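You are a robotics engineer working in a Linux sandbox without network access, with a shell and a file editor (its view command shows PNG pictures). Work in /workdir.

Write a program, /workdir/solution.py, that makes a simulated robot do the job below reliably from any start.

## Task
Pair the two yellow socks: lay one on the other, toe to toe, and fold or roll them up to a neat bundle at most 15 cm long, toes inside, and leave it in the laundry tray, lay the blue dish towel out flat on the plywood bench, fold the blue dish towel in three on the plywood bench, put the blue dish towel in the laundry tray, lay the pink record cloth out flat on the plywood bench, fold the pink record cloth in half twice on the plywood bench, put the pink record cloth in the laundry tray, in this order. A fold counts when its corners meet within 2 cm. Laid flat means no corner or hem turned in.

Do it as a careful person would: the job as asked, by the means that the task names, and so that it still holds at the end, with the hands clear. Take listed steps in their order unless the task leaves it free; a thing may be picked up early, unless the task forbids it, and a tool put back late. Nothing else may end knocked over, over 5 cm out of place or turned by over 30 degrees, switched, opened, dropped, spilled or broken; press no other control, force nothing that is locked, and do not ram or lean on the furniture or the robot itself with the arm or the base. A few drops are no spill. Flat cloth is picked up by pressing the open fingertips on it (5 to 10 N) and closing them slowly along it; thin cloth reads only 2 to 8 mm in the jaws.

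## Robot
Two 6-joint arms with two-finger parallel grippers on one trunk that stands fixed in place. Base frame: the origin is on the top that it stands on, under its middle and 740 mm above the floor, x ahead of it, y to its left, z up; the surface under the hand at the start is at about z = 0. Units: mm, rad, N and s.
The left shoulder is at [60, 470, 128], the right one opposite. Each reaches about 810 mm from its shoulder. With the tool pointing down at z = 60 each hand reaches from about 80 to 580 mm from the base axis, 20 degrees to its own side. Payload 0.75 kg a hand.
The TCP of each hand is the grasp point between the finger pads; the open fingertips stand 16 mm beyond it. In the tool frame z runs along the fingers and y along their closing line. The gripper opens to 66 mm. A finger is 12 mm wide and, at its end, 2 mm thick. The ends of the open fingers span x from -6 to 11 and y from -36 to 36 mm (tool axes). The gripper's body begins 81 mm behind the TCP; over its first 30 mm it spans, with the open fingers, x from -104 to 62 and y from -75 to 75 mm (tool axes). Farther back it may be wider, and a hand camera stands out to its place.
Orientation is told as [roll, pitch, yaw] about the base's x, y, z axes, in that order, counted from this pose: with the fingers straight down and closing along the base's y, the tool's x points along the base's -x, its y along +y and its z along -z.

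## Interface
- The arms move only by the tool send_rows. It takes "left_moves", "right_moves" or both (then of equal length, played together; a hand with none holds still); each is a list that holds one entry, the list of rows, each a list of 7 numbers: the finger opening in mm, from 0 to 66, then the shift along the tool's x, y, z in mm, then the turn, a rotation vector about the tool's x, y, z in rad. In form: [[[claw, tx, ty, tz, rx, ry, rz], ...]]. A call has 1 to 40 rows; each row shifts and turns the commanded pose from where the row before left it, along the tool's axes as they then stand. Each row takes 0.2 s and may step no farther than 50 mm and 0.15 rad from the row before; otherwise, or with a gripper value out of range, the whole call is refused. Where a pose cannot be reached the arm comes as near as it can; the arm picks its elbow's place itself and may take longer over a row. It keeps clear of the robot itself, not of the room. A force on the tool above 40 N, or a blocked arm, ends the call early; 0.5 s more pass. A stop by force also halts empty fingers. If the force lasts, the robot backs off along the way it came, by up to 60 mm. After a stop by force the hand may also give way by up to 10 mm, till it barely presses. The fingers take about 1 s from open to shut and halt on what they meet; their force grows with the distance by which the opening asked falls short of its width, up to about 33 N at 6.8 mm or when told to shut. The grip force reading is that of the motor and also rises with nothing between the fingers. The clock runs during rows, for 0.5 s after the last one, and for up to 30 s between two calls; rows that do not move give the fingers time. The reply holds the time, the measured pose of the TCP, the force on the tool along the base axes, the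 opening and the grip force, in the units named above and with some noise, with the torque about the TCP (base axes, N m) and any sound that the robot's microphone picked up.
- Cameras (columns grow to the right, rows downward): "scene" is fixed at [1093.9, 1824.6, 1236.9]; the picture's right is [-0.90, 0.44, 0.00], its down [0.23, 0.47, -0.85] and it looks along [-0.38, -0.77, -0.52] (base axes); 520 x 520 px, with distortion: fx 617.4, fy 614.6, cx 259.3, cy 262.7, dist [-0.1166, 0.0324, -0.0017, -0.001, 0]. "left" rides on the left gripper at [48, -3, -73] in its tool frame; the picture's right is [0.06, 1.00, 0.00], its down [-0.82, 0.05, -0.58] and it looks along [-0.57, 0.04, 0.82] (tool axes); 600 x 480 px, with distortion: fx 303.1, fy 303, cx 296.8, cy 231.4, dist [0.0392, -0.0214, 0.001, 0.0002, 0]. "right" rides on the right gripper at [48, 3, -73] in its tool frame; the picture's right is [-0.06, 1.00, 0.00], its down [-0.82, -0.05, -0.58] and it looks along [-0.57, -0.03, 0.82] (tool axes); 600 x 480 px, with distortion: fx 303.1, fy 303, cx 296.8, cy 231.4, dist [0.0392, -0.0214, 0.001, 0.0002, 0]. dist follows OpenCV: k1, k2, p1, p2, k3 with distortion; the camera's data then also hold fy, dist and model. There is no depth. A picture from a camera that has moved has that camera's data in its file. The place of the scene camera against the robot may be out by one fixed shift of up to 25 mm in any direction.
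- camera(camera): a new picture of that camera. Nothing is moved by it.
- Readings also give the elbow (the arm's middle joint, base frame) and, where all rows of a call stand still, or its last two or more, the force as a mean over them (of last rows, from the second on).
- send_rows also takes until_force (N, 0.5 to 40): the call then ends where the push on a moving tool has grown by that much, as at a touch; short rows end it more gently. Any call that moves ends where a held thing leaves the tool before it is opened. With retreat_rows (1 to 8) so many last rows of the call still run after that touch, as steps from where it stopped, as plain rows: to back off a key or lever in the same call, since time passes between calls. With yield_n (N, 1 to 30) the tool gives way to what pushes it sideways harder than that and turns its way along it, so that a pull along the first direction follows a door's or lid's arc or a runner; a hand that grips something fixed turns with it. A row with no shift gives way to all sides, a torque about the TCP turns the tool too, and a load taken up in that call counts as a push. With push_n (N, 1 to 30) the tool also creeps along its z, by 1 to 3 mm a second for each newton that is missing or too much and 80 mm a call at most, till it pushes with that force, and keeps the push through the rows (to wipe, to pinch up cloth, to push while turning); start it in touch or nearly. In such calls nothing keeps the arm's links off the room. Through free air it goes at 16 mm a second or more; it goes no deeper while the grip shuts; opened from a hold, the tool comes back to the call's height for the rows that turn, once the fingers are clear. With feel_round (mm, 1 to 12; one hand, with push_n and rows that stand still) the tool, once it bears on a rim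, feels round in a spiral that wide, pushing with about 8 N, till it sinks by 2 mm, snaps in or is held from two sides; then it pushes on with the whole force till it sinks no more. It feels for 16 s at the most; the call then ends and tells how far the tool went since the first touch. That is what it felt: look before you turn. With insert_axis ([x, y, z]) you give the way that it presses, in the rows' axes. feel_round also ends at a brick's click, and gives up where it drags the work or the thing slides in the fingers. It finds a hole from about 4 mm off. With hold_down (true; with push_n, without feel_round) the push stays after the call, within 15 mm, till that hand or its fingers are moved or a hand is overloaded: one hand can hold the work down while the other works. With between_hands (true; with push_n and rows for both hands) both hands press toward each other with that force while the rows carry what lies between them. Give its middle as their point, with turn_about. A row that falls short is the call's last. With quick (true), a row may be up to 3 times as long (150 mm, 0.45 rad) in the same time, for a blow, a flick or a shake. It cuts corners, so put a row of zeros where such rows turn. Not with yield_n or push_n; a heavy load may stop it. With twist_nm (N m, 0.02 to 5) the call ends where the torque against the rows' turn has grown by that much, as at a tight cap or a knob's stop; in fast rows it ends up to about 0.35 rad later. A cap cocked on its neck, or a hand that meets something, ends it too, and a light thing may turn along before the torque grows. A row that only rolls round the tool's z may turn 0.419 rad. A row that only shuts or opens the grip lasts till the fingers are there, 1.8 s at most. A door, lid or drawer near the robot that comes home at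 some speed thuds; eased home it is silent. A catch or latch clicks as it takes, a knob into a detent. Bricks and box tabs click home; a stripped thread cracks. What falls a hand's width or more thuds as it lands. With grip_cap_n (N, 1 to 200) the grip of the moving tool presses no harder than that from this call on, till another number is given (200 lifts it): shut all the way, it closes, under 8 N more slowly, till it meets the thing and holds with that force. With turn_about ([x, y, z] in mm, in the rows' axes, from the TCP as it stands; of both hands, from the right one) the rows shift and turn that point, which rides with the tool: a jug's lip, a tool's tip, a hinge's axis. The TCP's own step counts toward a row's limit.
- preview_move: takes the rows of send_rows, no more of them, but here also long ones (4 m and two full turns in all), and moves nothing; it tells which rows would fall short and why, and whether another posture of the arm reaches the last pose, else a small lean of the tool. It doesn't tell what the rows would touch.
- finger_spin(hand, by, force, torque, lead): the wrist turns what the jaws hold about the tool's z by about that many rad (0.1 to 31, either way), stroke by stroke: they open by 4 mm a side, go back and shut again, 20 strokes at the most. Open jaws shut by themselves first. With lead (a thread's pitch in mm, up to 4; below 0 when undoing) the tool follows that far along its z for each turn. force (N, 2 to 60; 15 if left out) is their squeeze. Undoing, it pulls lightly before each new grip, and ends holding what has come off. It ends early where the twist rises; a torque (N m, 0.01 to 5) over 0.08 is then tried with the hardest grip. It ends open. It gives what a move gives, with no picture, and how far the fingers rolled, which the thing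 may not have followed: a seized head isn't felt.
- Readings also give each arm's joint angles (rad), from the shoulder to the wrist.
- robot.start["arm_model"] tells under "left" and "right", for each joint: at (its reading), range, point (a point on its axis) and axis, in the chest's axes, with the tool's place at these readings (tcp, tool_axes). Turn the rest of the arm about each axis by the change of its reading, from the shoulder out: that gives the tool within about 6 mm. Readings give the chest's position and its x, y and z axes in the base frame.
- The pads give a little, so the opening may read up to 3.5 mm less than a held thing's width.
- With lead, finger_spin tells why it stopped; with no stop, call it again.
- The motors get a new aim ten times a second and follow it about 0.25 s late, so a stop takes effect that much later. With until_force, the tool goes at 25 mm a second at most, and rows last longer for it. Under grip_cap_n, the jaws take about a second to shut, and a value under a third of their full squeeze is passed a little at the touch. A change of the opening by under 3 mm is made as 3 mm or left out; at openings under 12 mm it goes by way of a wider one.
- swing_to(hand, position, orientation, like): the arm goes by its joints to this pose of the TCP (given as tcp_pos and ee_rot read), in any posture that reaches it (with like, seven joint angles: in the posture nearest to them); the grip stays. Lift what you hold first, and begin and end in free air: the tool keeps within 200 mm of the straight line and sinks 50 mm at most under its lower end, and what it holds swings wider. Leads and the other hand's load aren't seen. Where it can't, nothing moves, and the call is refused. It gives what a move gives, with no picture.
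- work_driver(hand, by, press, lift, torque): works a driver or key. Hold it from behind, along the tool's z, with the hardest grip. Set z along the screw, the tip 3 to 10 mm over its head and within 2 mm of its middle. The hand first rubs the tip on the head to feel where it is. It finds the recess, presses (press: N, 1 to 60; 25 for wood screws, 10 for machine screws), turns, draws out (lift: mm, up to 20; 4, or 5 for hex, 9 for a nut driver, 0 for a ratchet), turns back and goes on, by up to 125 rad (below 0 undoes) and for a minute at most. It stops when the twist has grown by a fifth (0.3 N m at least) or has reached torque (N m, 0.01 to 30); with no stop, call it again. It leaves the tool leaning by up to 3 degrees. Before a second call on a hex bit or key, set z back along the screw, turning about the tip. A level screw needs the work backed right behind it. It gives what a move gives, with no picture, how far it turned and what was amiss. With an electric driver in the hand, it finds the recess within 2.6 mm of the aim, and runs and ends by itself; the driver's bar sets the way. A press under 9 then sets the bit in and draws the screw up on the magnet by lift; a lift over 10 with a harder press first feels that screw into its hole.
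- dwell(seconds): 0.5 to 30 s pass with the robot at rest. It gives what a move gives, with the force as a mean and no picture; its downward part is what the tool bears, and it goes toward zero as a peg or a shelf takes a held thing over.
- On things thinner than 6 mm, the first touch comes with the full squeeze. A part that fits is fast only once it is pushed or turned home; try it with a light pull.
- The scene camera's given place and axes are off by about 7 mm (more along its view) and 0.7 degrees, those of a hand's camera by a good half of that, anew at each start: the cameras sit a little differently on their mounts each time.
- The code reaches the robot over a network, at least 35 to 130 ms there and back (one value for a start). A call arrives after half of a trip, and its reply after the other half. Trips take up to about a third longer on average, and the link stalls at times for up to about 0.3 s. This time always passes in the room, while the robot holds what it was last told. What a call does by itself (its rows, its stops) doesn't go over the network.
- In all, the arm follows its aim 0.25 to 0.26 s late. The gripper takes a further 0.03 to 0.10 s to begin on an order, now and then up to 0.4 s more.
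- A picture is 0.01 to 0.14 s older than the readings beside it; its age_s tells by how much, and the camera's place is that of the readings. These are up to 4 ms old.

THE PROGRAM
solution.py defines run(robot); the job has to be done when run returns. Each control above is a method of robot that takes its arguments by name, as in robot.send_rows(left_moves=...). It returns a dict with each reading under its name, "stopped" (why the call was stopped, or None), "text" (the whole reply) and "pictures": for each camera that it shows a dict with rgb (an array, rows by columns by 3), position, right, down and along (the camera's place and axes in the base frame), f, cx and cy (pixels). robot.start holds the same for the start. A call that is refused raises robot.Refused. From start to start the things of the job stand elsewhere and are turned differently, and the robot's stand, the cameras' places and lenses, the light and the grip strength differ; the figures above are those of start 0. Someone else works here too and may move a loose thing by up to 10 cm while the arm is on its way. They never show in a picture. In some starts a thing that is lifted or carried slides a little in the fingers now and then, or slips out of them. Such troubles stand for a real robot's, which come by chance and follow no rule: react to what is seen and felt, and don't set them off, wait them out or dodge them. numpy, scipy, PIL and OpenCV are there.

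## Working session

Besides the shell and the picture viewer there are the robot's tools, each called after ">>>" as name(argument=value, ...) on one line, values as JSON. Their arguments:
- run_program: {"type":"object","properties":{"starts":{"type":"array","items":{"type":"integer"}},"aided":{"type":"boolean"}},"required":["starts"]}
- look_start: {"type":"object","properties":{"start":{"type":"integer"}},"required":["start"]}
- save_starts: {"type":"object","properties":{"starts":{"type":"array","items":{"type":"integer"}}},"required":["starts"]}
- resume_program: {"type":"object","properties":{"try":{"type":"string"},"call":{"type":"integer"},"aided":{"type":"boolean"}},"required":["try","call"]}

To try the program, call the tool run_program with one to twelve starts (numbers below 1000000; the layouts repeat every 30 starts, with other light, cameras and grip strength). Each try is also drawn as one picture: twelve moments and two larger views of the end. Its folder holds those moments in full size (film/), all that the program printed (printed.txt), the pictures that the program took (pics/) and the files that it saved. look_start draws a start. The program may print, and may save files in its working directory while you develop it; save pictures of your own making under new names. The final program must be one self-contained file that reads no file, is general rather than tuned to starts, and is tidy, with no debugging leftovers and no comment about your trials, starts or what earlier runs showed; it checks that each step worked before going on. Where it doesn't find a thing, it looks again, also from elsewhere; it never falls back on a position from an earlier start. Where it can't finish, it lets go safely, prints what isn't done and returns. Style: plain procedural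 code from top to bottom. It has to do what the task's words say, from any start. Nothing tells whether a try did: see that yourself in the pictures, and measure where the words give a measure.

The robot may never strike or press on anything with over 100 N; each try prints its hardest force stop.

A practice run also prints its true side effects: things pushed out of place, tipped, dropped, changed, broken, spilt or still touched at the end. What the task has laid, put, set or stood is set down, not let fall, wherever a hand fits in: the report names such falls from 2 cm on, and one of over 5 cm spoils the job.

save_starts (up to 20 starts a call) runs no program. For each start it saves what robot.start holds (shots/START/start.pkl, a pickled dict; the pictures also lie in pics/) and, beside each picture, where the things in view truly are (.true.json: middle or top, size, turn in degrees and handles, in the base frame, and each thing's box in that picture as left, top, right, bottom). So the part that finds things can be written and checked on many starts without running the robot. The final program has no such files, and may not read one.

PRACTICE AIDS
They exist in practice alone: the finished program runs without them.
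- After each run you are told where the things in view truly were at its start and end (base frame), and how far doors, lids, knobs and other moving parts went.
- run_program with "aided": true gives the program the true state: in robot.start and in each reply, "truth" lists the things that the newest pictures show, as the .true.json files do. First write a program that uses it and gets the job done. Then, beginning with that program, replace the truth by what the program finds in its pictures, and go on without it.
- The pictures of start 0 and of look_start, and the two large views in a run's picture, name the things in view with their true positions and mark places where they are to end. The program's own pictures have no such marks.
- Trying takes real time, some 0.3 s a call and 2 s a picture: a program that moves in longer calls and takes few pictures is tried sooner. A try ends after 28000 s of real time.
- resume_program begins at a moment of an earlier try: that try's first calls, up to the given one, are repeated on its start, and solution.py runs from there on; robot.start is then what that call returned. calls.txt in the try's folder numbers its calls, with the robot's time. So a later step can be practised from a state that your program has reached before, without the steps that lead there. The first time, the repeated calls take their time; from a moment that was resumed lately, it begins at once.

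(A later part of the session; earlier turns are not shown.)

```bash
cd /workdir/dev && cat e_cloth.py f_sock.py
```

```text
# ---------------------------------------------------------------- the tray

TRAY_SIZE, TRAY_FLOOR, TRAY_RIM = vec(350, 320), 4.0, 35.0


def find_tray(pics):
    """Notes the tray's middle and its axes: `out` runs away from the robot, `side` to the left."""
    for attempt in range(3):
        boxes = [box_of(shape, vec(1, 0)) for shape in patches(pics, 'white', TRAY_RIM, 70000)]
        box = next((b for b in boxes if np.abs(np.mean(sides_of(b), 1) - TRAY_SIZE).max() < 25), None)
        if box is not None:
            break
        log('RES tray doubt', [sides_of(b) for b in boxes])  #DEV
        pics = survey() + look_at(*(vec(x, 440) for x in (340, 540)))
    else:
        raise GiveUp('the laundry tray is not to be seen')
    out = unit((box[1] - box[0]).sum(0) + across((box[:, 0] - box[:, 1]).sum(0)))
    S['tray'] = dict(centre=box.mean((0, 1)), out=out, side=across(out), edge=box[:, 0, 1].min())
    log('RES tray', S['tray'], sides_of(box), truth('laundry')['centre'], truth('laundry')['yaw'])  #DEV


def in_tray(out, side):
    return S['tray']['centre'] + out * S['tray']['out'] + side * S['tray']['side']


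def tray_pictures():
    return look_at(in_tray(110, 0), in_tray(-110, 0), far=360)


# ---------------------------------------------------------------- laying a cloth out flat

TOWEL = dict(name='blue dish towel', colour='blue', width=275.0, length=400.0, lane=10.0)
RECORD_CLOTH = dict(name='pink record cloth', colour='pink', width=250.0, length=250.0, lane=60.0)
DEPTH, INSET = 35.0, 14.0
TRAILS = {'right': (vec(190, 140), vec(0.6, -0.8)), 'left': (vec(450, 200), vec(-0.55, -0.83))}


def tip_grip(shape, tip, depth=DEPTH + 3):
    body = GRID[shape['mask']]
    inward = unit(body[np.linalg.norm(body - tip, axis=1) < 55].mean(0) - tip)
    return tip + depth * inward, inward


def hem_grip(shape, end, along, inward):
    """A grip on a hem as near to its end as the cloth lies under the finger."""
    for inset in INSET + np.arange(0, 31, 10):
        at = end + inset * along + DEPTH * inward
        if shape['mask'][cell_of(at - 6 * along)]:
            return at, inward
    return tip_grip(shape, end)


def effort(hand, grip):
    """How awkward a grip is for a hand: nought in easy reach, infinite out of reach."""
    at, inward = grip
    try:
        p = stance(hand, at, angle_of(inward) + np.pi / 2)
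    except GiveUp:
        return np.inf
    cramped = max(0, 240 - distance(hand, at)) / 30 + max(0, 150 - at[0]) / 15
    return norm(p[4:]) + 5 * abs(heading(p[3]) @ inward) + cramped


def best_tip(shape, hands, shun):
    """The hand and the grip for the tip that juts out most, and lies far from the places to shun."""
    far = np.linalg.norm(shape['line'] - shape['centre'], axis=1)
    corners, options = corners_of(shape), []
    for i in np.nonzero(far == ndimage.maximum_filter1d(far, 31, mode='wrap'))[0]:
        grip = tip_grip(shape, shape['line'][i])
        flaw = min([c['flaw'] for c in corners if norm(c['at'] - shape['line'][i]) < 15] + [8])
        gain = far[i] / 30 - flaw / 4 + min([norm(grip[0] - p) for p in shun], default=0) / 60
        options += [(effort(hand, grip) + 4 * rank - gain, hand, grip) for rank, hand in enumerate(hands)]
    cost, hand, grip = min(options, key=lambda option: option[0])
    if cost == np.inf:
        raise GiveUp('the %s thing lies out of reach' % shape['colour'])
    return hand, grip


def trail(cloth, shape, shun):
    """Lifts a cloth by a tip and draws it over the bench, which brings its corners out."""
    hand, grip = best_tip(shape, ('right', 'left'), shun)
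    log('RES trail', hand, grip)  #DEV
    if not take(shape, {hand: grip}, 56, top=30):
        return False
    start, way = TRAILS[hand]
    hang = np.hypot(cloth['width'], cloth['length']) - DEPTH - 20
    run = way * min(hang + 110, 540 if hand == 'right' else 420)
    return spread({hand: raised(stance(hand, start + run, angle_of(way) + np.pi / 2), 8)}, run, hang)


def straight_run(shape, corner, step):
    """The far end of the straight piece of outline that starts at a corner."""
    line = shape['line']
    path = line[(corner['index'] + step * np.arange(3, min(220, len(line) // 2))) % len(line)] - corner['at']
    end = 10
    while end + 1 < len(path) and np.abs(cross(path[:end], unit(path[end + 1]))).max() < 6:
        end += 1
    return corner['at'] + path[end - 2]


def holds_on(cloth, shape):
    """The ways to hold a cloth in two places: the cost, the grips, how far it will hang, and whether by a whole hem."""
    width, length = cloth['width'], cloth['length']
    corners, options = corners_of(shape), []
    for corner in corners:
        if abs(corner['angle'] - np.pi / 2) > 0.5:
            continue
        for step, hem in zip((1, -1), corner['hems']):
            run_end = straight_run(shape, corner, step)
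            ends = [(run_end, 2.5)] + [(c['at'], 0.3 * min(c['flaw'], 5)) for c in corners if unit(c['at'] - corner['at']) @ hem > 0.975]
            for end, cost in ends:
                span, along = norm(end - corner['at']), unit(end - corner['at'])
                held, hanging = (width, length) if span < width + 25 else (length, width)
                gapped = norm(run_end - corner['at']) < 0.75 * span
                if not (0.8 * held if gapped else 150) < span < held + 25:
                    continue
                cost += 0.5 * corner['flaw'] + abs(held - span) / 40 + gapped + (held > width)
                inward = step * across(along)
                grips = hem_grip(shape, corner['at'], along, inward), hem_grip(shape, end, -along, inward)
                options.append((cost, grips, np.hypot(hanging, held - span) - DEPTH, span > held - 35))
    tip = shape['line'][np.linalg.norm(shape['line'] - shape['centre'], axis=1).argmax()]
    spans = np.linalg.norm(shape['line'] - tip, axis=1)
    if length > width and spans.max() > 0.75 * np.hypot(width, length):
        grips = tip_grip(shape, tip), tip_grip(shape, shape['line'][spans.argmax()])
        options.append((6.0, grips, width * length / spans.max() - 10, False))
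    return options


def best_hold(cloth, shape, shun):
    """The most promising two-handed hold, or None."""
    best, least = None, 8.0
    for cost, pair, hang, whole in sorted(holds_on(cloth, shape), key=lambda option: option[0]):
        cost += 0.7 * sum(norm(at - p) < 70 for at, inward in pair for p in shun)
        for left, right in (pair, pair[::-1]):
            turn = wrap(np.pi / 2 - angle_of(left[0] - right[0]))
            if cost < least and abs(turn) < 1.75:
                total = cost + 0.4 * abs(turn) + effort('left', left) + effort('right', right)
                if total < least:
                    best, least = ({'left': left, 'right': right}, turn, hang, whole), total
    log('RES hold', round(least, 1), best)  #DEV
    return best


def lay(cloth, shape, grips, turn, hang, whole):
    """Lifts a cloth with both hands and lays it out away from the robot."""
    if not take(shape, grips, turn=turn):
        return False
    gap = norm((S['aim']['left'] - S['aim']['right'])[:2]) + 3
    run = min(hang + (35 if whole else 110), 390)
    y = min(cloth['lane'], S['tray']['edge'] - 60 - gap / 2)
    places = {}
    for hand in HANDS:
        yaw = np.clip(S['aim'][hand][3] + turn + SIDE[hand], -2.1, 2.1) - SIDE[hand]
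        places[hand] = pose((150 + run, y + SIDE[hand] * gap / 2), 7, yaw, (0, -SIDE[hand] * lean_for(gap)))
    return spread(places, vec(run, 0), hang, TUNE['wipe'], TUNE['open'])


def lies_flat(cloth, shape):
    """Whether a cloth shows its full size and all four corners, with its length away from the robot."""
    if shape['area'] < 0.9 * cloth['width'] * cloth['length']:
        return False
    box = box_of(shape, vec(1, 0))
    lengths, widths = sides_of(box)
    blunt = max(np.linalg.norm(shape['line'] - corner, axis=1).min() for corner in box.reshape(4, 2))
    log('RES flat?', lengths, widths, round(blunt, 1), round(shape['area'] / cloth['width'] / cloth['length'], 3))  #DEV
    return (blunt < 10 and lengths.min() > cloth['length'] - 15 and widths.min() > cloth['width'] - 12
            and shape['area'] > 0.955 * cloth['width'] * cloth['length'] and unit(box[1, 0] - box[0, 0])[0] > 0.94)


def flatten(cloth, shape):
    """Lifts and lays a cloth again and again, each time by its best corners, till it lies flat."""
    shun, widest, in_vain = [], 0.0, 0
    for attempt in range(30):
        note(f"flatten {attempt} share {shape['area'] / cloth['width'] / cloth['length']:.2f}", cloth['colour'])  #DEV
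        if lies_flat(cloth, shape):
            return shape
        share = shape['area'] / (cloth['width'] * cloth['length'])
        in_vain, widest = (0 if share > min(widest + 0.04, 0.85) else in_vain + 1), max(widest, share)
        hold = best_hold(cloth, shape, shun) if in_vain < 3 else None
        if hold is None:
            widest = 0.0
        done = lay(cloth, shape, *hold) if hold else trail(cloth, shape, shun)
        shun = [S['aim'][h][:2] for h in HANDS if done and S['aim'][h][2] < 150]
        shape = find(cloth['colour'], overview(cloth['lane'] if hold else -110))[0]
    raise GiveUp('the %s does not lie flat' % cloth['name'])


# ---------------------------------------------------------------- folding a cloth and putting it away

def fold(shape, way, share, hands=HANDS):
    """Folds one end of a cloth along `way`, so that its corners land at that share of its length."""
    box = box_of(shape, way)
    grips, strokes = {}, {}
    for hand in hands:
        edges = box.mean(1) if len(hands) == 1 else box[:, np.argmax(SIDE[hand] * box[0, :, 1])]
        inward = unit(edges[1] - edges[0])
        grips[hand] = edges[0] + INSET * unit(box[0].mean(0) - edges[0]) + DEPTH * inward, inward
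        strokes[hand] = share * (edges[1] - edges[0]) - 2 * DEPTH * inward
    log('RES fold', box.reshape(4, 2).round(0).tolist(), strokes)  #DEV
    if not take(shape, grips, turn=0 if len(hands) == 2 else None):
        return False
    places = {h: raised(shifted(S['aim'][h], strokes[h]), 10) - np.r_[0, 0, 0, 0, TUNE['tilt'] * way] for h in hands}
    return flip(places, TUNE['wipe'], TUNE['open'])


def folded(cloth, way, share, hands=HANDS, shape=None):
    done = fold(shape, way, share, hands)
    shape = find(cloth['colour'], overview(cloth['lane']), 5.0)[0]
    judge(f'folded {done}', shape)  #DEV
    return shape


def end_grip(shape, way, depth):
    """A grip in the middle of the end from which `way` leads into a folded thing, and the length behind it."""
    inward, body = axis_of(shape, way), GRID[shape['mask']]
    along = body @ inward
    middle = body[along < along.min() + 2 * depth].mean(0)
    along = along[np.abs(cross(body - middle, inward)) < 12]
    return (middle + (along.min() + depth - middle @ inward) * inward, inward), np.ptp(along) - depth


def put_in_tray(shape, out, drag):
    """Takes a folded cloth by its left end and lays it in the tray, from the near rim on."""
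    grip, behind = end_grip(shape, vec(0, -1), DEPTH + 3)
    if not take(shape, {'left': grip}, 56, top=10):
        return False
    side = S['tray']['side']
    yaw = S['aim']['left'][3] + wrap(angle_of(-side) - angle_of(grip[1]))
    rim = in_tray(out, -TRAY_SIZE[1] / 2)
    place = pose(rim + (behind + 26) * side, TRAY_FLOOR + 10, yaw)
    if not drag:
        place = shifted(place, 12 * side)
        return carry(*hoist({'left': pose(rim + 20 * side, behind + 85, yaw)})) and spread({'left': place}, (behind + 18) * side, behind, TUNE['wipe'], 30)
    done = carry({'left': pose(rim - 50 * side, 62, yaw), 'speed': 150}, {'left': pose(rim + 30 * side, 62, yaw), 'speed': 150},
                 {'left': raised(shifted(place, -15 * side), 32), 'speed': 150}) and set_down({'left': place})
    if done:
        let_go(['left'], TUNE['wipe'] * side * 0.6, 30)
    else:
        put_down(['left'])
    return done


def push_aside(shape):
    """Draws a heap out of the way, to the right."""
    grip = shape['centre'] - vec(0, 5), vec(0, 1)
    if take(shape, {'right': grip}, 60, top=50):
        goal = vec(np.clip(grip[0][0], 250, 320), grip[0][1] - shape['line'][:, 1].max() - 320)
        carry({'right': pose(goal, 25, S['aim']['right'][3])})
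        let_go(['right'], opening=60)


# ---------------------------------------------------------------- the socks

SOCK_DEPTH, SOCK_HEIGHT, SOCK_LANE = 40.0, 5.0, 175.0


def find_socks(pics):
    """The socks, the larger patch first; two that just touch are told apart."""
    found = find('yellow', pics, SOCK_HEIGHT, 2)
    whole = found[0]
    room = ndimage.distance_transform_edt(whole['mask']) * CELL
    for waist in range(6, 30, 4) if len(found) == 1 and whole['area'] > 35000 else ():
        labels, count = ndimage.label(room > waist)
        cores = 1 + np.argsort(-np.bincount(labels.ravel())[1:])[:2]
        if count > 1 and (labels == cores[1]).sum() > 60:
            first, second = (ndimage.distance_transform_edt(labels != k) for k in cores)
            return [{**whole, **shape_of(whole['mask'] & part, whole['known'])} for part in (first <= second, first > second)]
    return found


def ends_of(shape):
    """By hand, the end of a long thing on its side and the way from there into the thing; None for a heap."""
    line, body = shape['line'], GRID[shape['mask']]
    tips = [shape['centre']]
    for turn in range(3):
        tips.append(line[np.linalg.norm(line - tips[-1], axis=1).argmax()])
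    if norm(tips[-1] - tips[-2]) < 200:
        return None
    ends = []
    for tip in sorted(tips[-2:], key=lambda p: -p[1]):
        near = body[np.linalg.norm(body - tip, axis=1) < 140]
        inward = unit(near.mean(0) - tip)
        for turn in range(3):
            along = near @ inward - (near @ inward).min()
            first, second = (near[np.abs(along - depth) < 18].mean(0) for depth in (36, 80))
            inward = unit(second - first)
        ends.append((first - (first @ inward - (near @ inward).min()) * inward, inward))
    return dict(zip(HANDS, ends))


def chord_of(ends):
    return norm(ends['left'][0] - ends['right'][0]) if ends else 0.0


def bend_of(shape, ends):
    """The middle of a flat sock at its heel, and the way in which the heel juts out."""
    normal = across(unit(ends['left'][0] - ends['right'][0]))
    off = (shape['line'] - ends['left'][0]) @ normal
    heel = np.abs(off).argmax()
    bulge = normal * np.sign(off[heel])
    return shape['line'][off * np.sign(off[heel]) > abs(off[heel]) - 6].mean(0) - 40 * bulge, bulge


def sock_grip(end):
    return end[0] + SOCK_DEPTH * end[1], end[1]


def toe_hand(shape, ends):
    t = min(D['truth']['yellow sock'], key=lambda t: norm(xy(t['centre']) - shape['centre']))  #DEV
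    look({h: raised(stance(h, sock_grip(ends[h])[0], angle_of(ends[h][1]) + np.pi / 2), 150) for h in HANDS})  #DEV
    return min(HANDS, key=lambda h: norm(ends[h][0] - xy(t['own_corners'][0])))  #DEV


def move_sock(shape, goals, bulge, z):
    """Lifts a sock by both ends and lays them on the goals, its middle trailing toward the heel."""
    ends = ends_of(shape)
    if not take(shape, {h: sock_grip(ends[h]) for h in HANDS}, 58, top=15):
        return False
    places = {}
    for hand in HANDS:
        yaw = S['aim'][hand][3] + wrap(angle_of(goals[hand][1]) - angle_of(ends[hand][1]))
        places[hand] = raised(stance(hand, sock_grip(goals[hand])[0], yaw, facing=yaw), z)

    def stage(off, height):
        return {h: raised(shifted(p, off * bulge), z + height) for h, p in places.items()}
    done = (carry(*hoist(stage(TUNE['heel'], 140)), {'rows': 2}, {**stage(0.85 * TUNE['heel'], 100), 'speed': 150}, {**stage(0.5 * TUNE['heel'], 55), 'speed': 150},
                  {**stage(8, 16), 'speed': 150}) and set_down(places))
    if done:
        let_go(HANDS, opening=34)
    else:
        put_down(HANDS)
    return done


def trail_sock(shape, lane):
    """Draws a sock out along a lane by its right end, which so becomes its left end."""
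    ends = ends_of(shape)
    grip = sock_grip(ends['right']) if ends else best_tip(shape, ['left'], [])[1]
    if take(shape, {'left': grip}, 60, top=25):
        spread({'left': raised(stance('left', vec(lane, 262), 0), 8)}, vec(0, 410), 320, opening=34)


def sock_pictures():
    return overview(70)


def pair_socks(pics):
    base, second = find_socks(pics)
    ends = ends_of(base)
    bend, bulge = bend_of(base, ends)
    toe = toe_hand(base, ends)
    middle = (ends['left'][0] + ends['right'][0]) / 2
    turn = wrap(np.pi / 2 - angle_of(ends['left'][0] - ends['right'][0]))
    goal = vec(365 - 40 * np.sign(bulge[0]), -5 + 35 * SIDE[toe])
    note(f'base {ends} {bend} {bulge} {toe} area {base["area"]}', 'sock')  #DEV
    if norm(goal - middle) > 45:
        move_sock(base, {h: (goal + turned(at - middle, turn), turned(inward, turn)) for h, (at, inward) in ends.items()}, turned(bulge, turn), 8)
        pics = sock_pictures()
    for attempt in range(8):
        second, base = sorted(find_socks(pics), key=lambda s: s['centre'][0])
        ends = ends_of(second)
        note(f'second chord {chord_of(ends):.0f} area {second["area"]} {base["area"]}', 'sock')  #DEV
        if chord_of(ends) > 300 and toe_hand(second, ends) == toe:
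            break
        trail_sock(second, SOCK_LANE)
        pics = sock_pictures()
    goals = ends_of(base)
    bend, bulge = bend_of(base, goals)
    move_sock(second, goals, bulge, 14)
    pair = find('yellow', overview(), 8.0)[0]
    note(f'paired area {pair["area"]} goals {goals}', 'sock')  #DEV
    ends = ends_of(pair)
    grip = ends[toe][0] + 46 * ends[toe][1], ends[toe][1]
    leg = unit(ends[other(toe)][0] - bend)
    if take(pair, {toe: grip}, 64, top=15):
        yaw = S['aim'][toe][3] + wrap(angle_of(leg) - angle_of(grip[1]))
        flip({toe: raised(stance(toe, ends[other(toe)][0] - (46 + 40) * leg, yaw, facing=yaw), 24)}, TUNE['wipe'], 40)
    strip = find('yellow', overview(), 14.0)[0]
    judge('foot folded', strip)  #DEV
    find_tray(tray_pictures())
    grip, behind = end_grip(strip, leg, 48)
    out = S['tray']['out']
    if TUNE['bench']:  #DEV
        if take(strip, {'left': grip}, 66, top=25):  #DEV
            flip({'left': raised(shifted(S['aim']['left'], (behind - 48 - 12) * grip[1]), 40)}, TUNE['wipe'], 50)  #DEV
        strip = find('yellow', overview(), 25.0)[0]; judge('bench bundle', strip)  #DEV
        grip, behind = end_grip(strip, leg, 52)  #DEV
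    if take(strip, {'left': grip}, 66, top=45):
        yaw = S['aim']['left'][3] + wrap(angle_of(out) - angle_of(grip[1]))
        carry(*hoist({'left': pose(in_tray(145, 85), behind + 90, yaw)}))
        spread({'left': pose(in_tray(125 - behind, 85), TRAY_FLOOR + 16, yaw)}, -(behind + 20) * out, behind, TUNE['wipe'], 46)
    strip = find('yellow', look_at(in_tray(40, 85)), 18.0)[0]
    judge('in tray', strip)  #DEV
    if TUNE['bench']: return  #DEV
    grip, behind = end_grip(strip, out, 48)
    if take(strip, {'left': grip}, 66, top=25, floor=TRAY_FLOOR):
        flip({'left': raised(shifted(S['aim']['left'], (behind - 48 - 12) * grip[1]), 44)}, TUNE['wipe'], 50)
    judge('bundle', find('yellow', look_at(in_tray(80, 85)), 30.0)[0])  #DEV
```

```bash
cd /workdir/dev && cat z_dev.py x_common.py x5.py mos.py build.py
```

```text
import time, pickle
np.set_printoptions(precision=2, suppress=True, linewidth=200)
D = dict(n=0, t=time.time(), f=open('log.txt', 'w'), pics=[], truth={})
def log(*a):
    print(*a, file=D['f'], flush=True)
KNOWN=('time_s','left_','right_','chest','left joints','right joints')
def trace_move(hands, sent, n):
    r = S['last']; D['n'] += 1
    log(f"[{D['n']}] rows={n} t={r['time_s']} real={time.time()-D['t']:.0f} {r['stopped'] or ''}", *[l for l in r['text'].split('\n') if not l.startswith(KNOWN)],
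        *[f"| {h[0]} {where(h)[:3].round(0)} {where(h)[3:]} lag{(read_pose(h)[0]-sent[h][0]).round(0)} Fz={r[h+'_contact_force'][2]} op={r[h+'_opening']}/{r[h+'_gripper_force']}" for h in hands])
    keep_truth(r)
    if r['time_s'] > D.get('cap', 1e9): raise SystemError('time cap')
def keep_truth(r):
    for t in r.get('truth') or []:
        D['truth'].setdefault(t['name'], [])
    seen = {}
    for t in r.get('truth') or []: seen.setdefault(t['name'], []).append(t)
    D['truth'].update(seen)
def trace_snap(hand, r):
    D['n'] += 1; keep_truth(r); log(f"[{D['n']}] cam {hand}")
def truth(name, k=0):
    return [v for n, v in D['truth'].items() if name in n][0][k]
def tlog(name):
    for n, v in D['truth'].items():
        if name in n:
            for t in v: log('    TRUE', n, 'c', t['centre'], 'own', t['own_corners'], 'open', t['lies_open'], 'top', t['top_z'])
def keep(tag, pics):
    D['pics'].append(1)
    with open(f"v{len(D['pics']):03d}_{tag}.pkl", 'wb') as f:
        pickle.dump(dict(pics=[dict({k: v for k, v in p.items() if isinstance(k, str)}, rgb=cv2.imencode('.png', p['rgb'])[1]) for p in pics], truth=dict(D['truth']), n=D['n'],
                     S={k: v for k, v in S.items() if k not in ('robot', 'last', 'free')}), f)

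import traceback
TUNE = dict(sweep=1, wipe=0, tilt=0, open=26, heel=100, bench=0)
def run(robot):
    try: main(robot)
    except Exception: log(traceback.format_exc()); print('crashed, see log')
def setup(robot):
    begin(robot); keep_truth(robot.start)
    pics = survey(); calibrate(pics); learn_wood(pics); keep('survey', pics); find_tray(pics)
    return REF.get(round(float(robot.start['pictures']['scene']['position'][0]), 1), 0), pics
def corners(name): return np.array(truth(name)['own_corners'])
def xy(t): return vec(*t[:2])
def state(h): return f"{S['last'][h+'_opening']}/{S['last'][h+'_gripper_force']}"
def note(tag, name):
    log('RES', tag, 'view', len(D['pics']), 't', S['last']['time_s'], *[f"{np.array(t['own_corners']).astype(int).tolist()} open {t['lies_open']} top {t['top_z']}" for n, v in D['truth'].items() if name in n for t in v])
def judge(tag, shape):
    box = box_of(shape, vec(1, 0)); c = box.reshape(4, 2)
    off = [(xy(p) - min(c, key=lambda q: norm(q - xy(p)))).round(0).astype(int).tolist() for p in corners(shape['colour'])]
    note(f"{tag} sides {np.array(sides_of(box)).round(0).tolist()} box {c.round(0).tolist()} off {off}", shape['colour'])
def dump(h, p, goal, z=50):
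    T = stance(h, p, bearing(h, p)); travel({h: raised(T, 110)}); pinch({h: T}, {h: vec(0, 0)}, 60, 40)
    carry({h: pose(p, 260, S['aim'][h][3]), 'speed': 400}, {h: pose(goal, 300, 0), 'speed': 400}, {h: pose(goal, z, 0), 'speed': 300}); let_go([h], opening=60)
def clear_socks():
    for t in list(D['truth']['yellow sock']):
        p = (xy(t['neck']) + xy(t['own_corners'][1])) / 2 if t['lies_open'] > 0.9 else xy(t['centre']); dump('left', p, in_tray(85, 90))
def main(robot):
    s, pics = setup(robot); k = s // 3 % 4; D['cap'] = 340
    TUNE.update([dict(), dict(wipe=25, bench=1), dict(sweep=0, open=50, heel=70), dict(wipe=30, tilt=0.4, bench=1)][k]); log('RES', s, TUNE)
    if s % 3 != 1: push_aside(find('pink', pics, 12.0)[0])
    if s % 3 == 2: return pair_socks(pics)
    clear_socks()
    if s % 3 == 0:
        shape = flatten(TOWEL, find('blue', pics, 8.0)[0])
        shape = folded(TOWEL, vec(-1, 0), 2 / 3, shape=shape); shape = folded(TOWEL, vec(1, 0), 0.99, shape=shape)
        find_tray(tray_pictures()); put_in_tray(shape, -80, True)
        judge('in tray', find('blue', look_at(in_tray(-80, 0)), 9.0)[0])
    else:
        shape = flatten(RECORD_CLOTH, find('pink', pics, 8.0)[0])
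        shape = folded(RECORD_CLOTH, vec(-1, 0), 1, shape=shape); shape = folded(RECORD_CLOTH, vec(0, -1), 1, ['left'], shape)
        find_tray(tray_pictures()); put_in_tray(shape, 80, k % 2)
        judge('in tray', find('pink', look_at(in_tray(80, -80)), 9.0)[0])
"""mos.py RUN_DIR name lo hi [scale] [step]: top-view mosaics of the saved looks with the true corners"""
import sys,glob; sys.path.insert(0,'/workdir/dev')
from off import *
G=parts('a_arm','b_cam','d_see'); free(G)
def one(f,name,k,box):
    d=load(G,f); m=mosaic(G,d['pics']); m=np.clip(255*(m/255.)**0.75,0,255).astype(np.uint8)
    m=cv2.resize(m,None,fx=k,fy=k,interpolation=cv2.INTER_CUBIC)
    for n,v in d['truth'].items():
        if name in n:
            for t in v:
                for i,c in enumerate(t.get('own_corners',[])):
                    cv2.circle(m,tuple(px(G,c,k).tolist()),3,(255,0,0),1); cv2.putText(m,str(i),tuple((px(G,c,k)+[4,-3]).tolist()),0,0.4,(255,0,0),1)
    a,b=px(G,box[:2],k),px(G,box[2:],k); m=np.ascontiguousarray(m[a[1]:b[1],a[0]:b[0]])
    cv2.putText(m,f.split('/')[-2][4:]+' '+f.split('/')[-1][:4],(3,14),0,0.5,(0,255,0),1); return m
if __name__=='__main__':
    name=sys.argv[1]; k=float(sys.argv[2]); box=[60,-330,700,330]; ims=[]
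    for a in sys.argv[3:]:
        if a.startswith('box='): box=[float(v) for v in a[4:].split(',')]; continue
        run,sel=a.split(':'); fs=sorted(glob.glob(f'/workdir/runs/{run}/v*.pkl'))
        idx=[]
        for s in sel.split(','):
            if '-' in s[1:]: lo,hi=s.split('-'); idx+=list(range(int(lo),min(int(hi),len(fs))+1))
            else: idx.append(int(s) if int(s)>0 else len(fs)+1+int(s))
        ims+=[one(fs[i-1],name,k,box) for i in idx]
    tile(ims,min(len(ims),max(1,1900//ims[0].shape[1])))
import sys,pickle,numpy as np,glob,os,json
parts=sys.argv[1:]
src=''.join(open(f'/workdir/dev/{p}.py').read() for p in parts)
if not os.path.exists('/workdir/dev/ref.json'):
    ref={round(float(pickle.load(open(f'/workdir/shots/{s}/start.pkl','rb'))['pictures']['scene']['position'][0]),1):s for s in range(30)}
    assert len(ref)==30; open('/workdir/dev/ref.json','w').write(repr(ref))
open('/workdir/solution.py','w').write(src+'\nREF='+open('/workdir/dev/ref.json').read()+'\n')
```

```bash
cd /workdir && for s in 3 4 6 8; do echo "== $s"; tail -14 runs/013_start$s/log.txt | cut -c1-220; done; python3 dev/mos.py blue 1.4 box=100,-230,660,230 013_start0:15,20,25,30,35,40,45,50,55,60
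```

```text
== 3
       ~~~~~^^^^^^^^^^^^^^^^^^^^^^^^^^^^^^^^^^^^^^^^^^^^^^^^^^^^^^^^
  File "solution.py", line 676, in pinch
    press(starts, top + 16)
    ~~~~~^^^^^^^^^^^^^^^^^^
  File "solution.py", line 661, in press
    move({**{h: raised(aims[h], depth[h]) for h in targets}, 'speed': 100}, {'rows': 1})
    ~~~~^^^^^^^^^^^^^^^^^^^^^^^^^^^^^^^^^^^^^^^^^^^^^^^^^^^^^^^^^^^^^^^^^^^^^^^^^^^^^^^^
  File "solution.py", line 207, in move
    frame = {h: motor_frame(h, aim[h] + share * (goal[h] - aim[h])) if h in leg else sent[h] for h in hands}
                ~~~~~~~~~~~^^^^^^^^^^^^^^^^^^^^^^^^^^^^^^^^^^^^^^^^
  File "solution.py", line 173, in motor_frame
    raise GiveUp('the %s hand cannot reach %s' % (hand, np.round(p[:3])))
<run_path>.GiveUp: the right hand cannot reach [212. -69.   9.]

== 4
[275] cam left
[276] rows=3 t=300.7 real=1829  | l [491. 439. 317.] [-0.08  0.05 -0.  ] lag[ 1. -4. -2.] Fz=-6.4 op=65.9/0.2
[277] cam left
Traceback (most recent call last):
  File "solution.py", line 1233, in run
    try: main(robot)
         ~~~~^^^^^^^
  File "solution.py", line 1268, in main
    find_tray(tray_pictures()); put_in_tray(shape, 80, k % 2)
    ~~~~~~~~~^^^^^^^^^^^^^^^^^
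  File "solution.py", line 814, in find_tray
    raise GiveUp('the laundry tray is not to be seen')
<run_path>.GiveUp: the laundry tray is not to be seen

== 6
    shape = flatten(TOWEL, find('blue', pics, 8.0)[0])
  File "solution.py", line 980, in flatten
    done = lay(cloth, shape, *hold) if hold else trail(cloth, shape, shun)
           ~~~^^^^^^^^^^^^^^^^^^^^^
  File "solution.py", line 944, in lay
    if not take(shape, grips, turn=turn):
           ~~~~^^^^^^^^^^^^^^^^^^^^^^^^^
  File "solution.py", line 705, in take
    targets[hand] = raised(stance(hand, at, angle_of(inward) + np.pi / 2, lean, facing), floor)
                           ~~~~~~^^^^^^^^^^^^^^^^^^^^^^^^^^^^^^^^^^^^^^^^^^^^^^^^^^^^^^
  File "solution.py", line 569, in stance
    raise GiveUp('the %s hand cannot reach %s' % (hand, np.round(xy)))
<run_path>.GiveUp: the right hand cannot reach [322. -99.]

== 8
  File "solution.py", line 434, in top_view
    rgb, weight = warped(pic, height)
                  ~~~~~~^^^^^^^^^^^^^
  File "solution.py", line 396, in warped
    u, v = project(pic, np.dstack([GRID, np.full(GRID.shape[:2], height)]))
           ~~~~~~~^^^^^^^^^^^^^^^^^^^^^^^^^^^^^^^^^^^^^^^^^^^^^^^^^^^^^^^^^
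  File "solution.py", line 278, in project
    place, axes = camera_pose(pic)
                  ~~~~~~~~~~~^^^^^
  File "solution.py", line 266, in camera_pose
    tcp, axes = forward(pic['hand'], pic['q'] + error[:6])
                                     ~~~~~~~~~^~~~~~~~~~~
TypeError: unsupported operand type(s) for +: 'NoneType' and 'float'
```

View /workdir/pics/v.png

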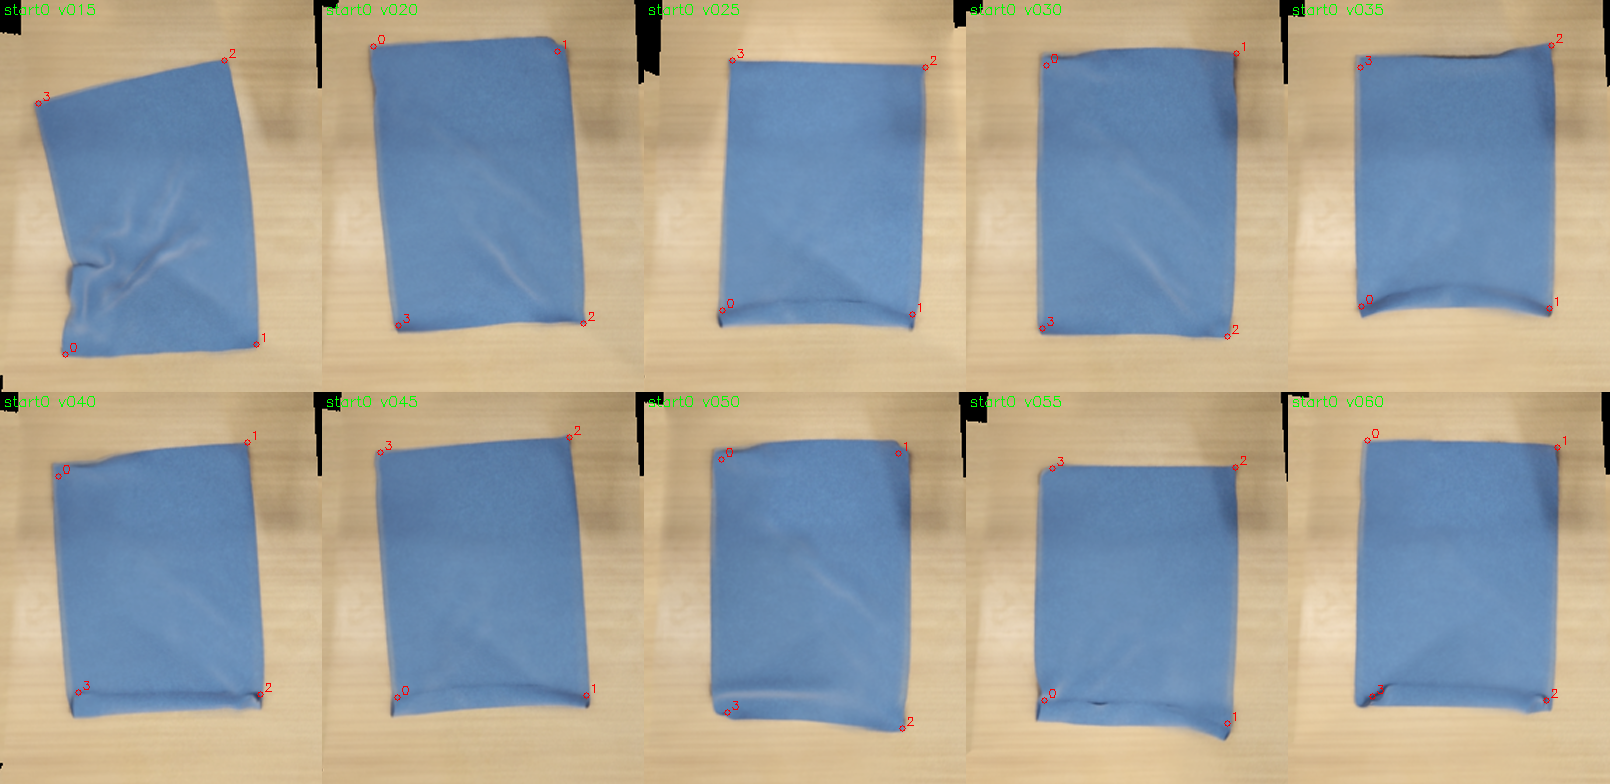

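```bash
cd /workdir && grep -h "RES flatten\|RES hold\|RES trail" runs/013_start3/log.txt | cut -c1-200; echo; grep -h "RES flatten\|RES hold\|RES trail" runs/013_start6/log.txt | cut -c1-200;  python3 dev/mos.py '' 1.3 box=100,-260,620,280 013_start9:15,19,24,28,32,36,40 013_start10:24,28,32,36,40,44,48,52,56
```

```text
RES flatten 0 share 0.22 view 4 t 68.7 [[550, -447, 1], [510, -336, 1], [518, -180, 1], [544, -315, 45]] open 0.21 top 71.0
RES hold 8.0 None
RES trail right (array([ 542.86, -409.48]), array([-0.04,  1.  ]))
RES flatten 1 share 0.50 view 7 t 91.2 [[524, -301, 1], [391, -223, 1], [317, 122, 1], [413, -52, 1]] open 0.51 top 28.0
RES hold 6.9 ({'left': (array([338.17,  75.14]), array([ 0.28, -0.96])), 'right': (array([ 501.44, -282.92]), array([-0.51,  0.86]))}, -0.42781201185004925, np.float64(224.58148378546494), False)
RES flatten 2 share 0.61 view 10 t 110.9 [[506, -196, 2], [273, -77, 3], [472, 224, 22], [280, 115, 4]] open 0.61 top 26.0
RES hold 2.6 ({'left': (array([497.66, 198.3 ]), array([ 0.5 , -0.86])), 'right': (array([314.85,  91.9 ]), array([ 0.5 , -0.86]))}, 1.0437069431739996, np.float64(366.570997400595), False)
RES flatten 3 share 0.83 view 15 t 135.3 [[200, -78, 1], [351, 58, 1], [622, 131, 5], [598, -107, 16]] open 0.8 top 27.0
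RES hold 4.5 ({'left': (array([264.8 ,  46.91]), array([ 0.98, -0.21])), 'right': (array([238.67, -73.49]), array([ 0.98, -0.21]))}, 0.2137536550752377, np.float64(383.72020670735145), False)

RES flatten 0 share 0.22 view 4 t 58.0 [[550, -447, 1], [510, -336, 1], [518, -180, 1], [544, -315, 45]] open 0.21 top 71.0
RES hold 8.0 None
RES trail right (array([ 534.13, -408.09]), array([-0.15,  0.99]))
RES flatten 1 share 0.47 view 8 t 82.5 [[526, -300, 1], [406, -196, 3], [341, 117, 20], [378, -61, 1]] open 0.47 top 24.0
RES hold 6.9 ({'left': (array([327.59,  91.71]), array([-0.05, -1.  ])), 'right': (array([ 490.56, -271.22]), array([-0.67,  0.74]))}, -0.422055079772234, np.float64(225.09336089717277), False)
RES flatten 2 share 0.61 view 11 t 108.3 [[504, -293, 2], [300, -144, 1], [507, 169, 7], [285, 21, 3]] open 0.6 top 23.0
RES hold 3.1 ({'left': (array([483.22, 125.43]), array([ 0.58, -0.82])), 'right': (array([307.8 ,   1.35]), array([ 0.58, -0.82]))}, 0.955159212006663, np.float64(365.18408964421894), True)
RES flatten 3 share 0.77 view 16 t 136.7 [[202, -77, 10], [311, 162, 1], [542, 156, 3], [527, -109, 3]] open 0.75 top 28.0
RES hold 3.7 ({'left': (array([508.06, 114.01]), array([-1.  , -0.04])), 'right': (array([ 516.48, -101.38]), array([-1.  , -0.04]))}, -0.03908060734188901, np.float64(365.16375049596036), True)
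RES flatten 4 share 0.70 view 21 t 162.3 [[209, -84, 8], [332, 150, 1], [540, 154, 7], [536, -110, 10]] open 0.69 top 33.0
RES hold 4.6 ({'left': (array([225.32, -53.7 ]), array([0.16, 0.99])), 'right': (array([416.78, -85.19]), array([0.16, 0.99]))}, -1.4077591920844368, np.float64(368.49076913855316), False)
RES flatten 5 share 0.48 view 25 t 184.8 [[531, 125, 7], [353, 104, 7], [320, -149, 1], [438, -53, 38]] open 0.48 top 61.0
RES hold 1.6 ({'left': (array([377.9 ,  87.72]), array([ 0.99, -0.13])), 'right': (array([ 345.86, -151.79]), array([ 0.99, -0.13]))}, 0.13295807368820878, np.float64(365.0358104448696), True)
RES flatten 6 share 0.55 view 28 t 209.4 [[377, 204, 1], [559, 138, 8], [559, -129, 16], [327, -128, 4]] open 0.55 top 45.0
RES trail right (array([ 356.14, -122.93]), array([0.84, 0.54]))
RES flatten 7 share 0.42 view 31 t 234.5 [[327, -68, 1], [431, -13, 1], [420, -222, 1], [541, -288, 28]] open 0.41 top 34.0
RES hold 5.3 ({'left': (array([408.18,   2.13]), array([ 0.76, -0.65])), 'right': (array([322.14, -98.61]), array([ 0.76, -0.65]))}, 0.7068362840284879, np.float64(381.06801510422673), False)
```

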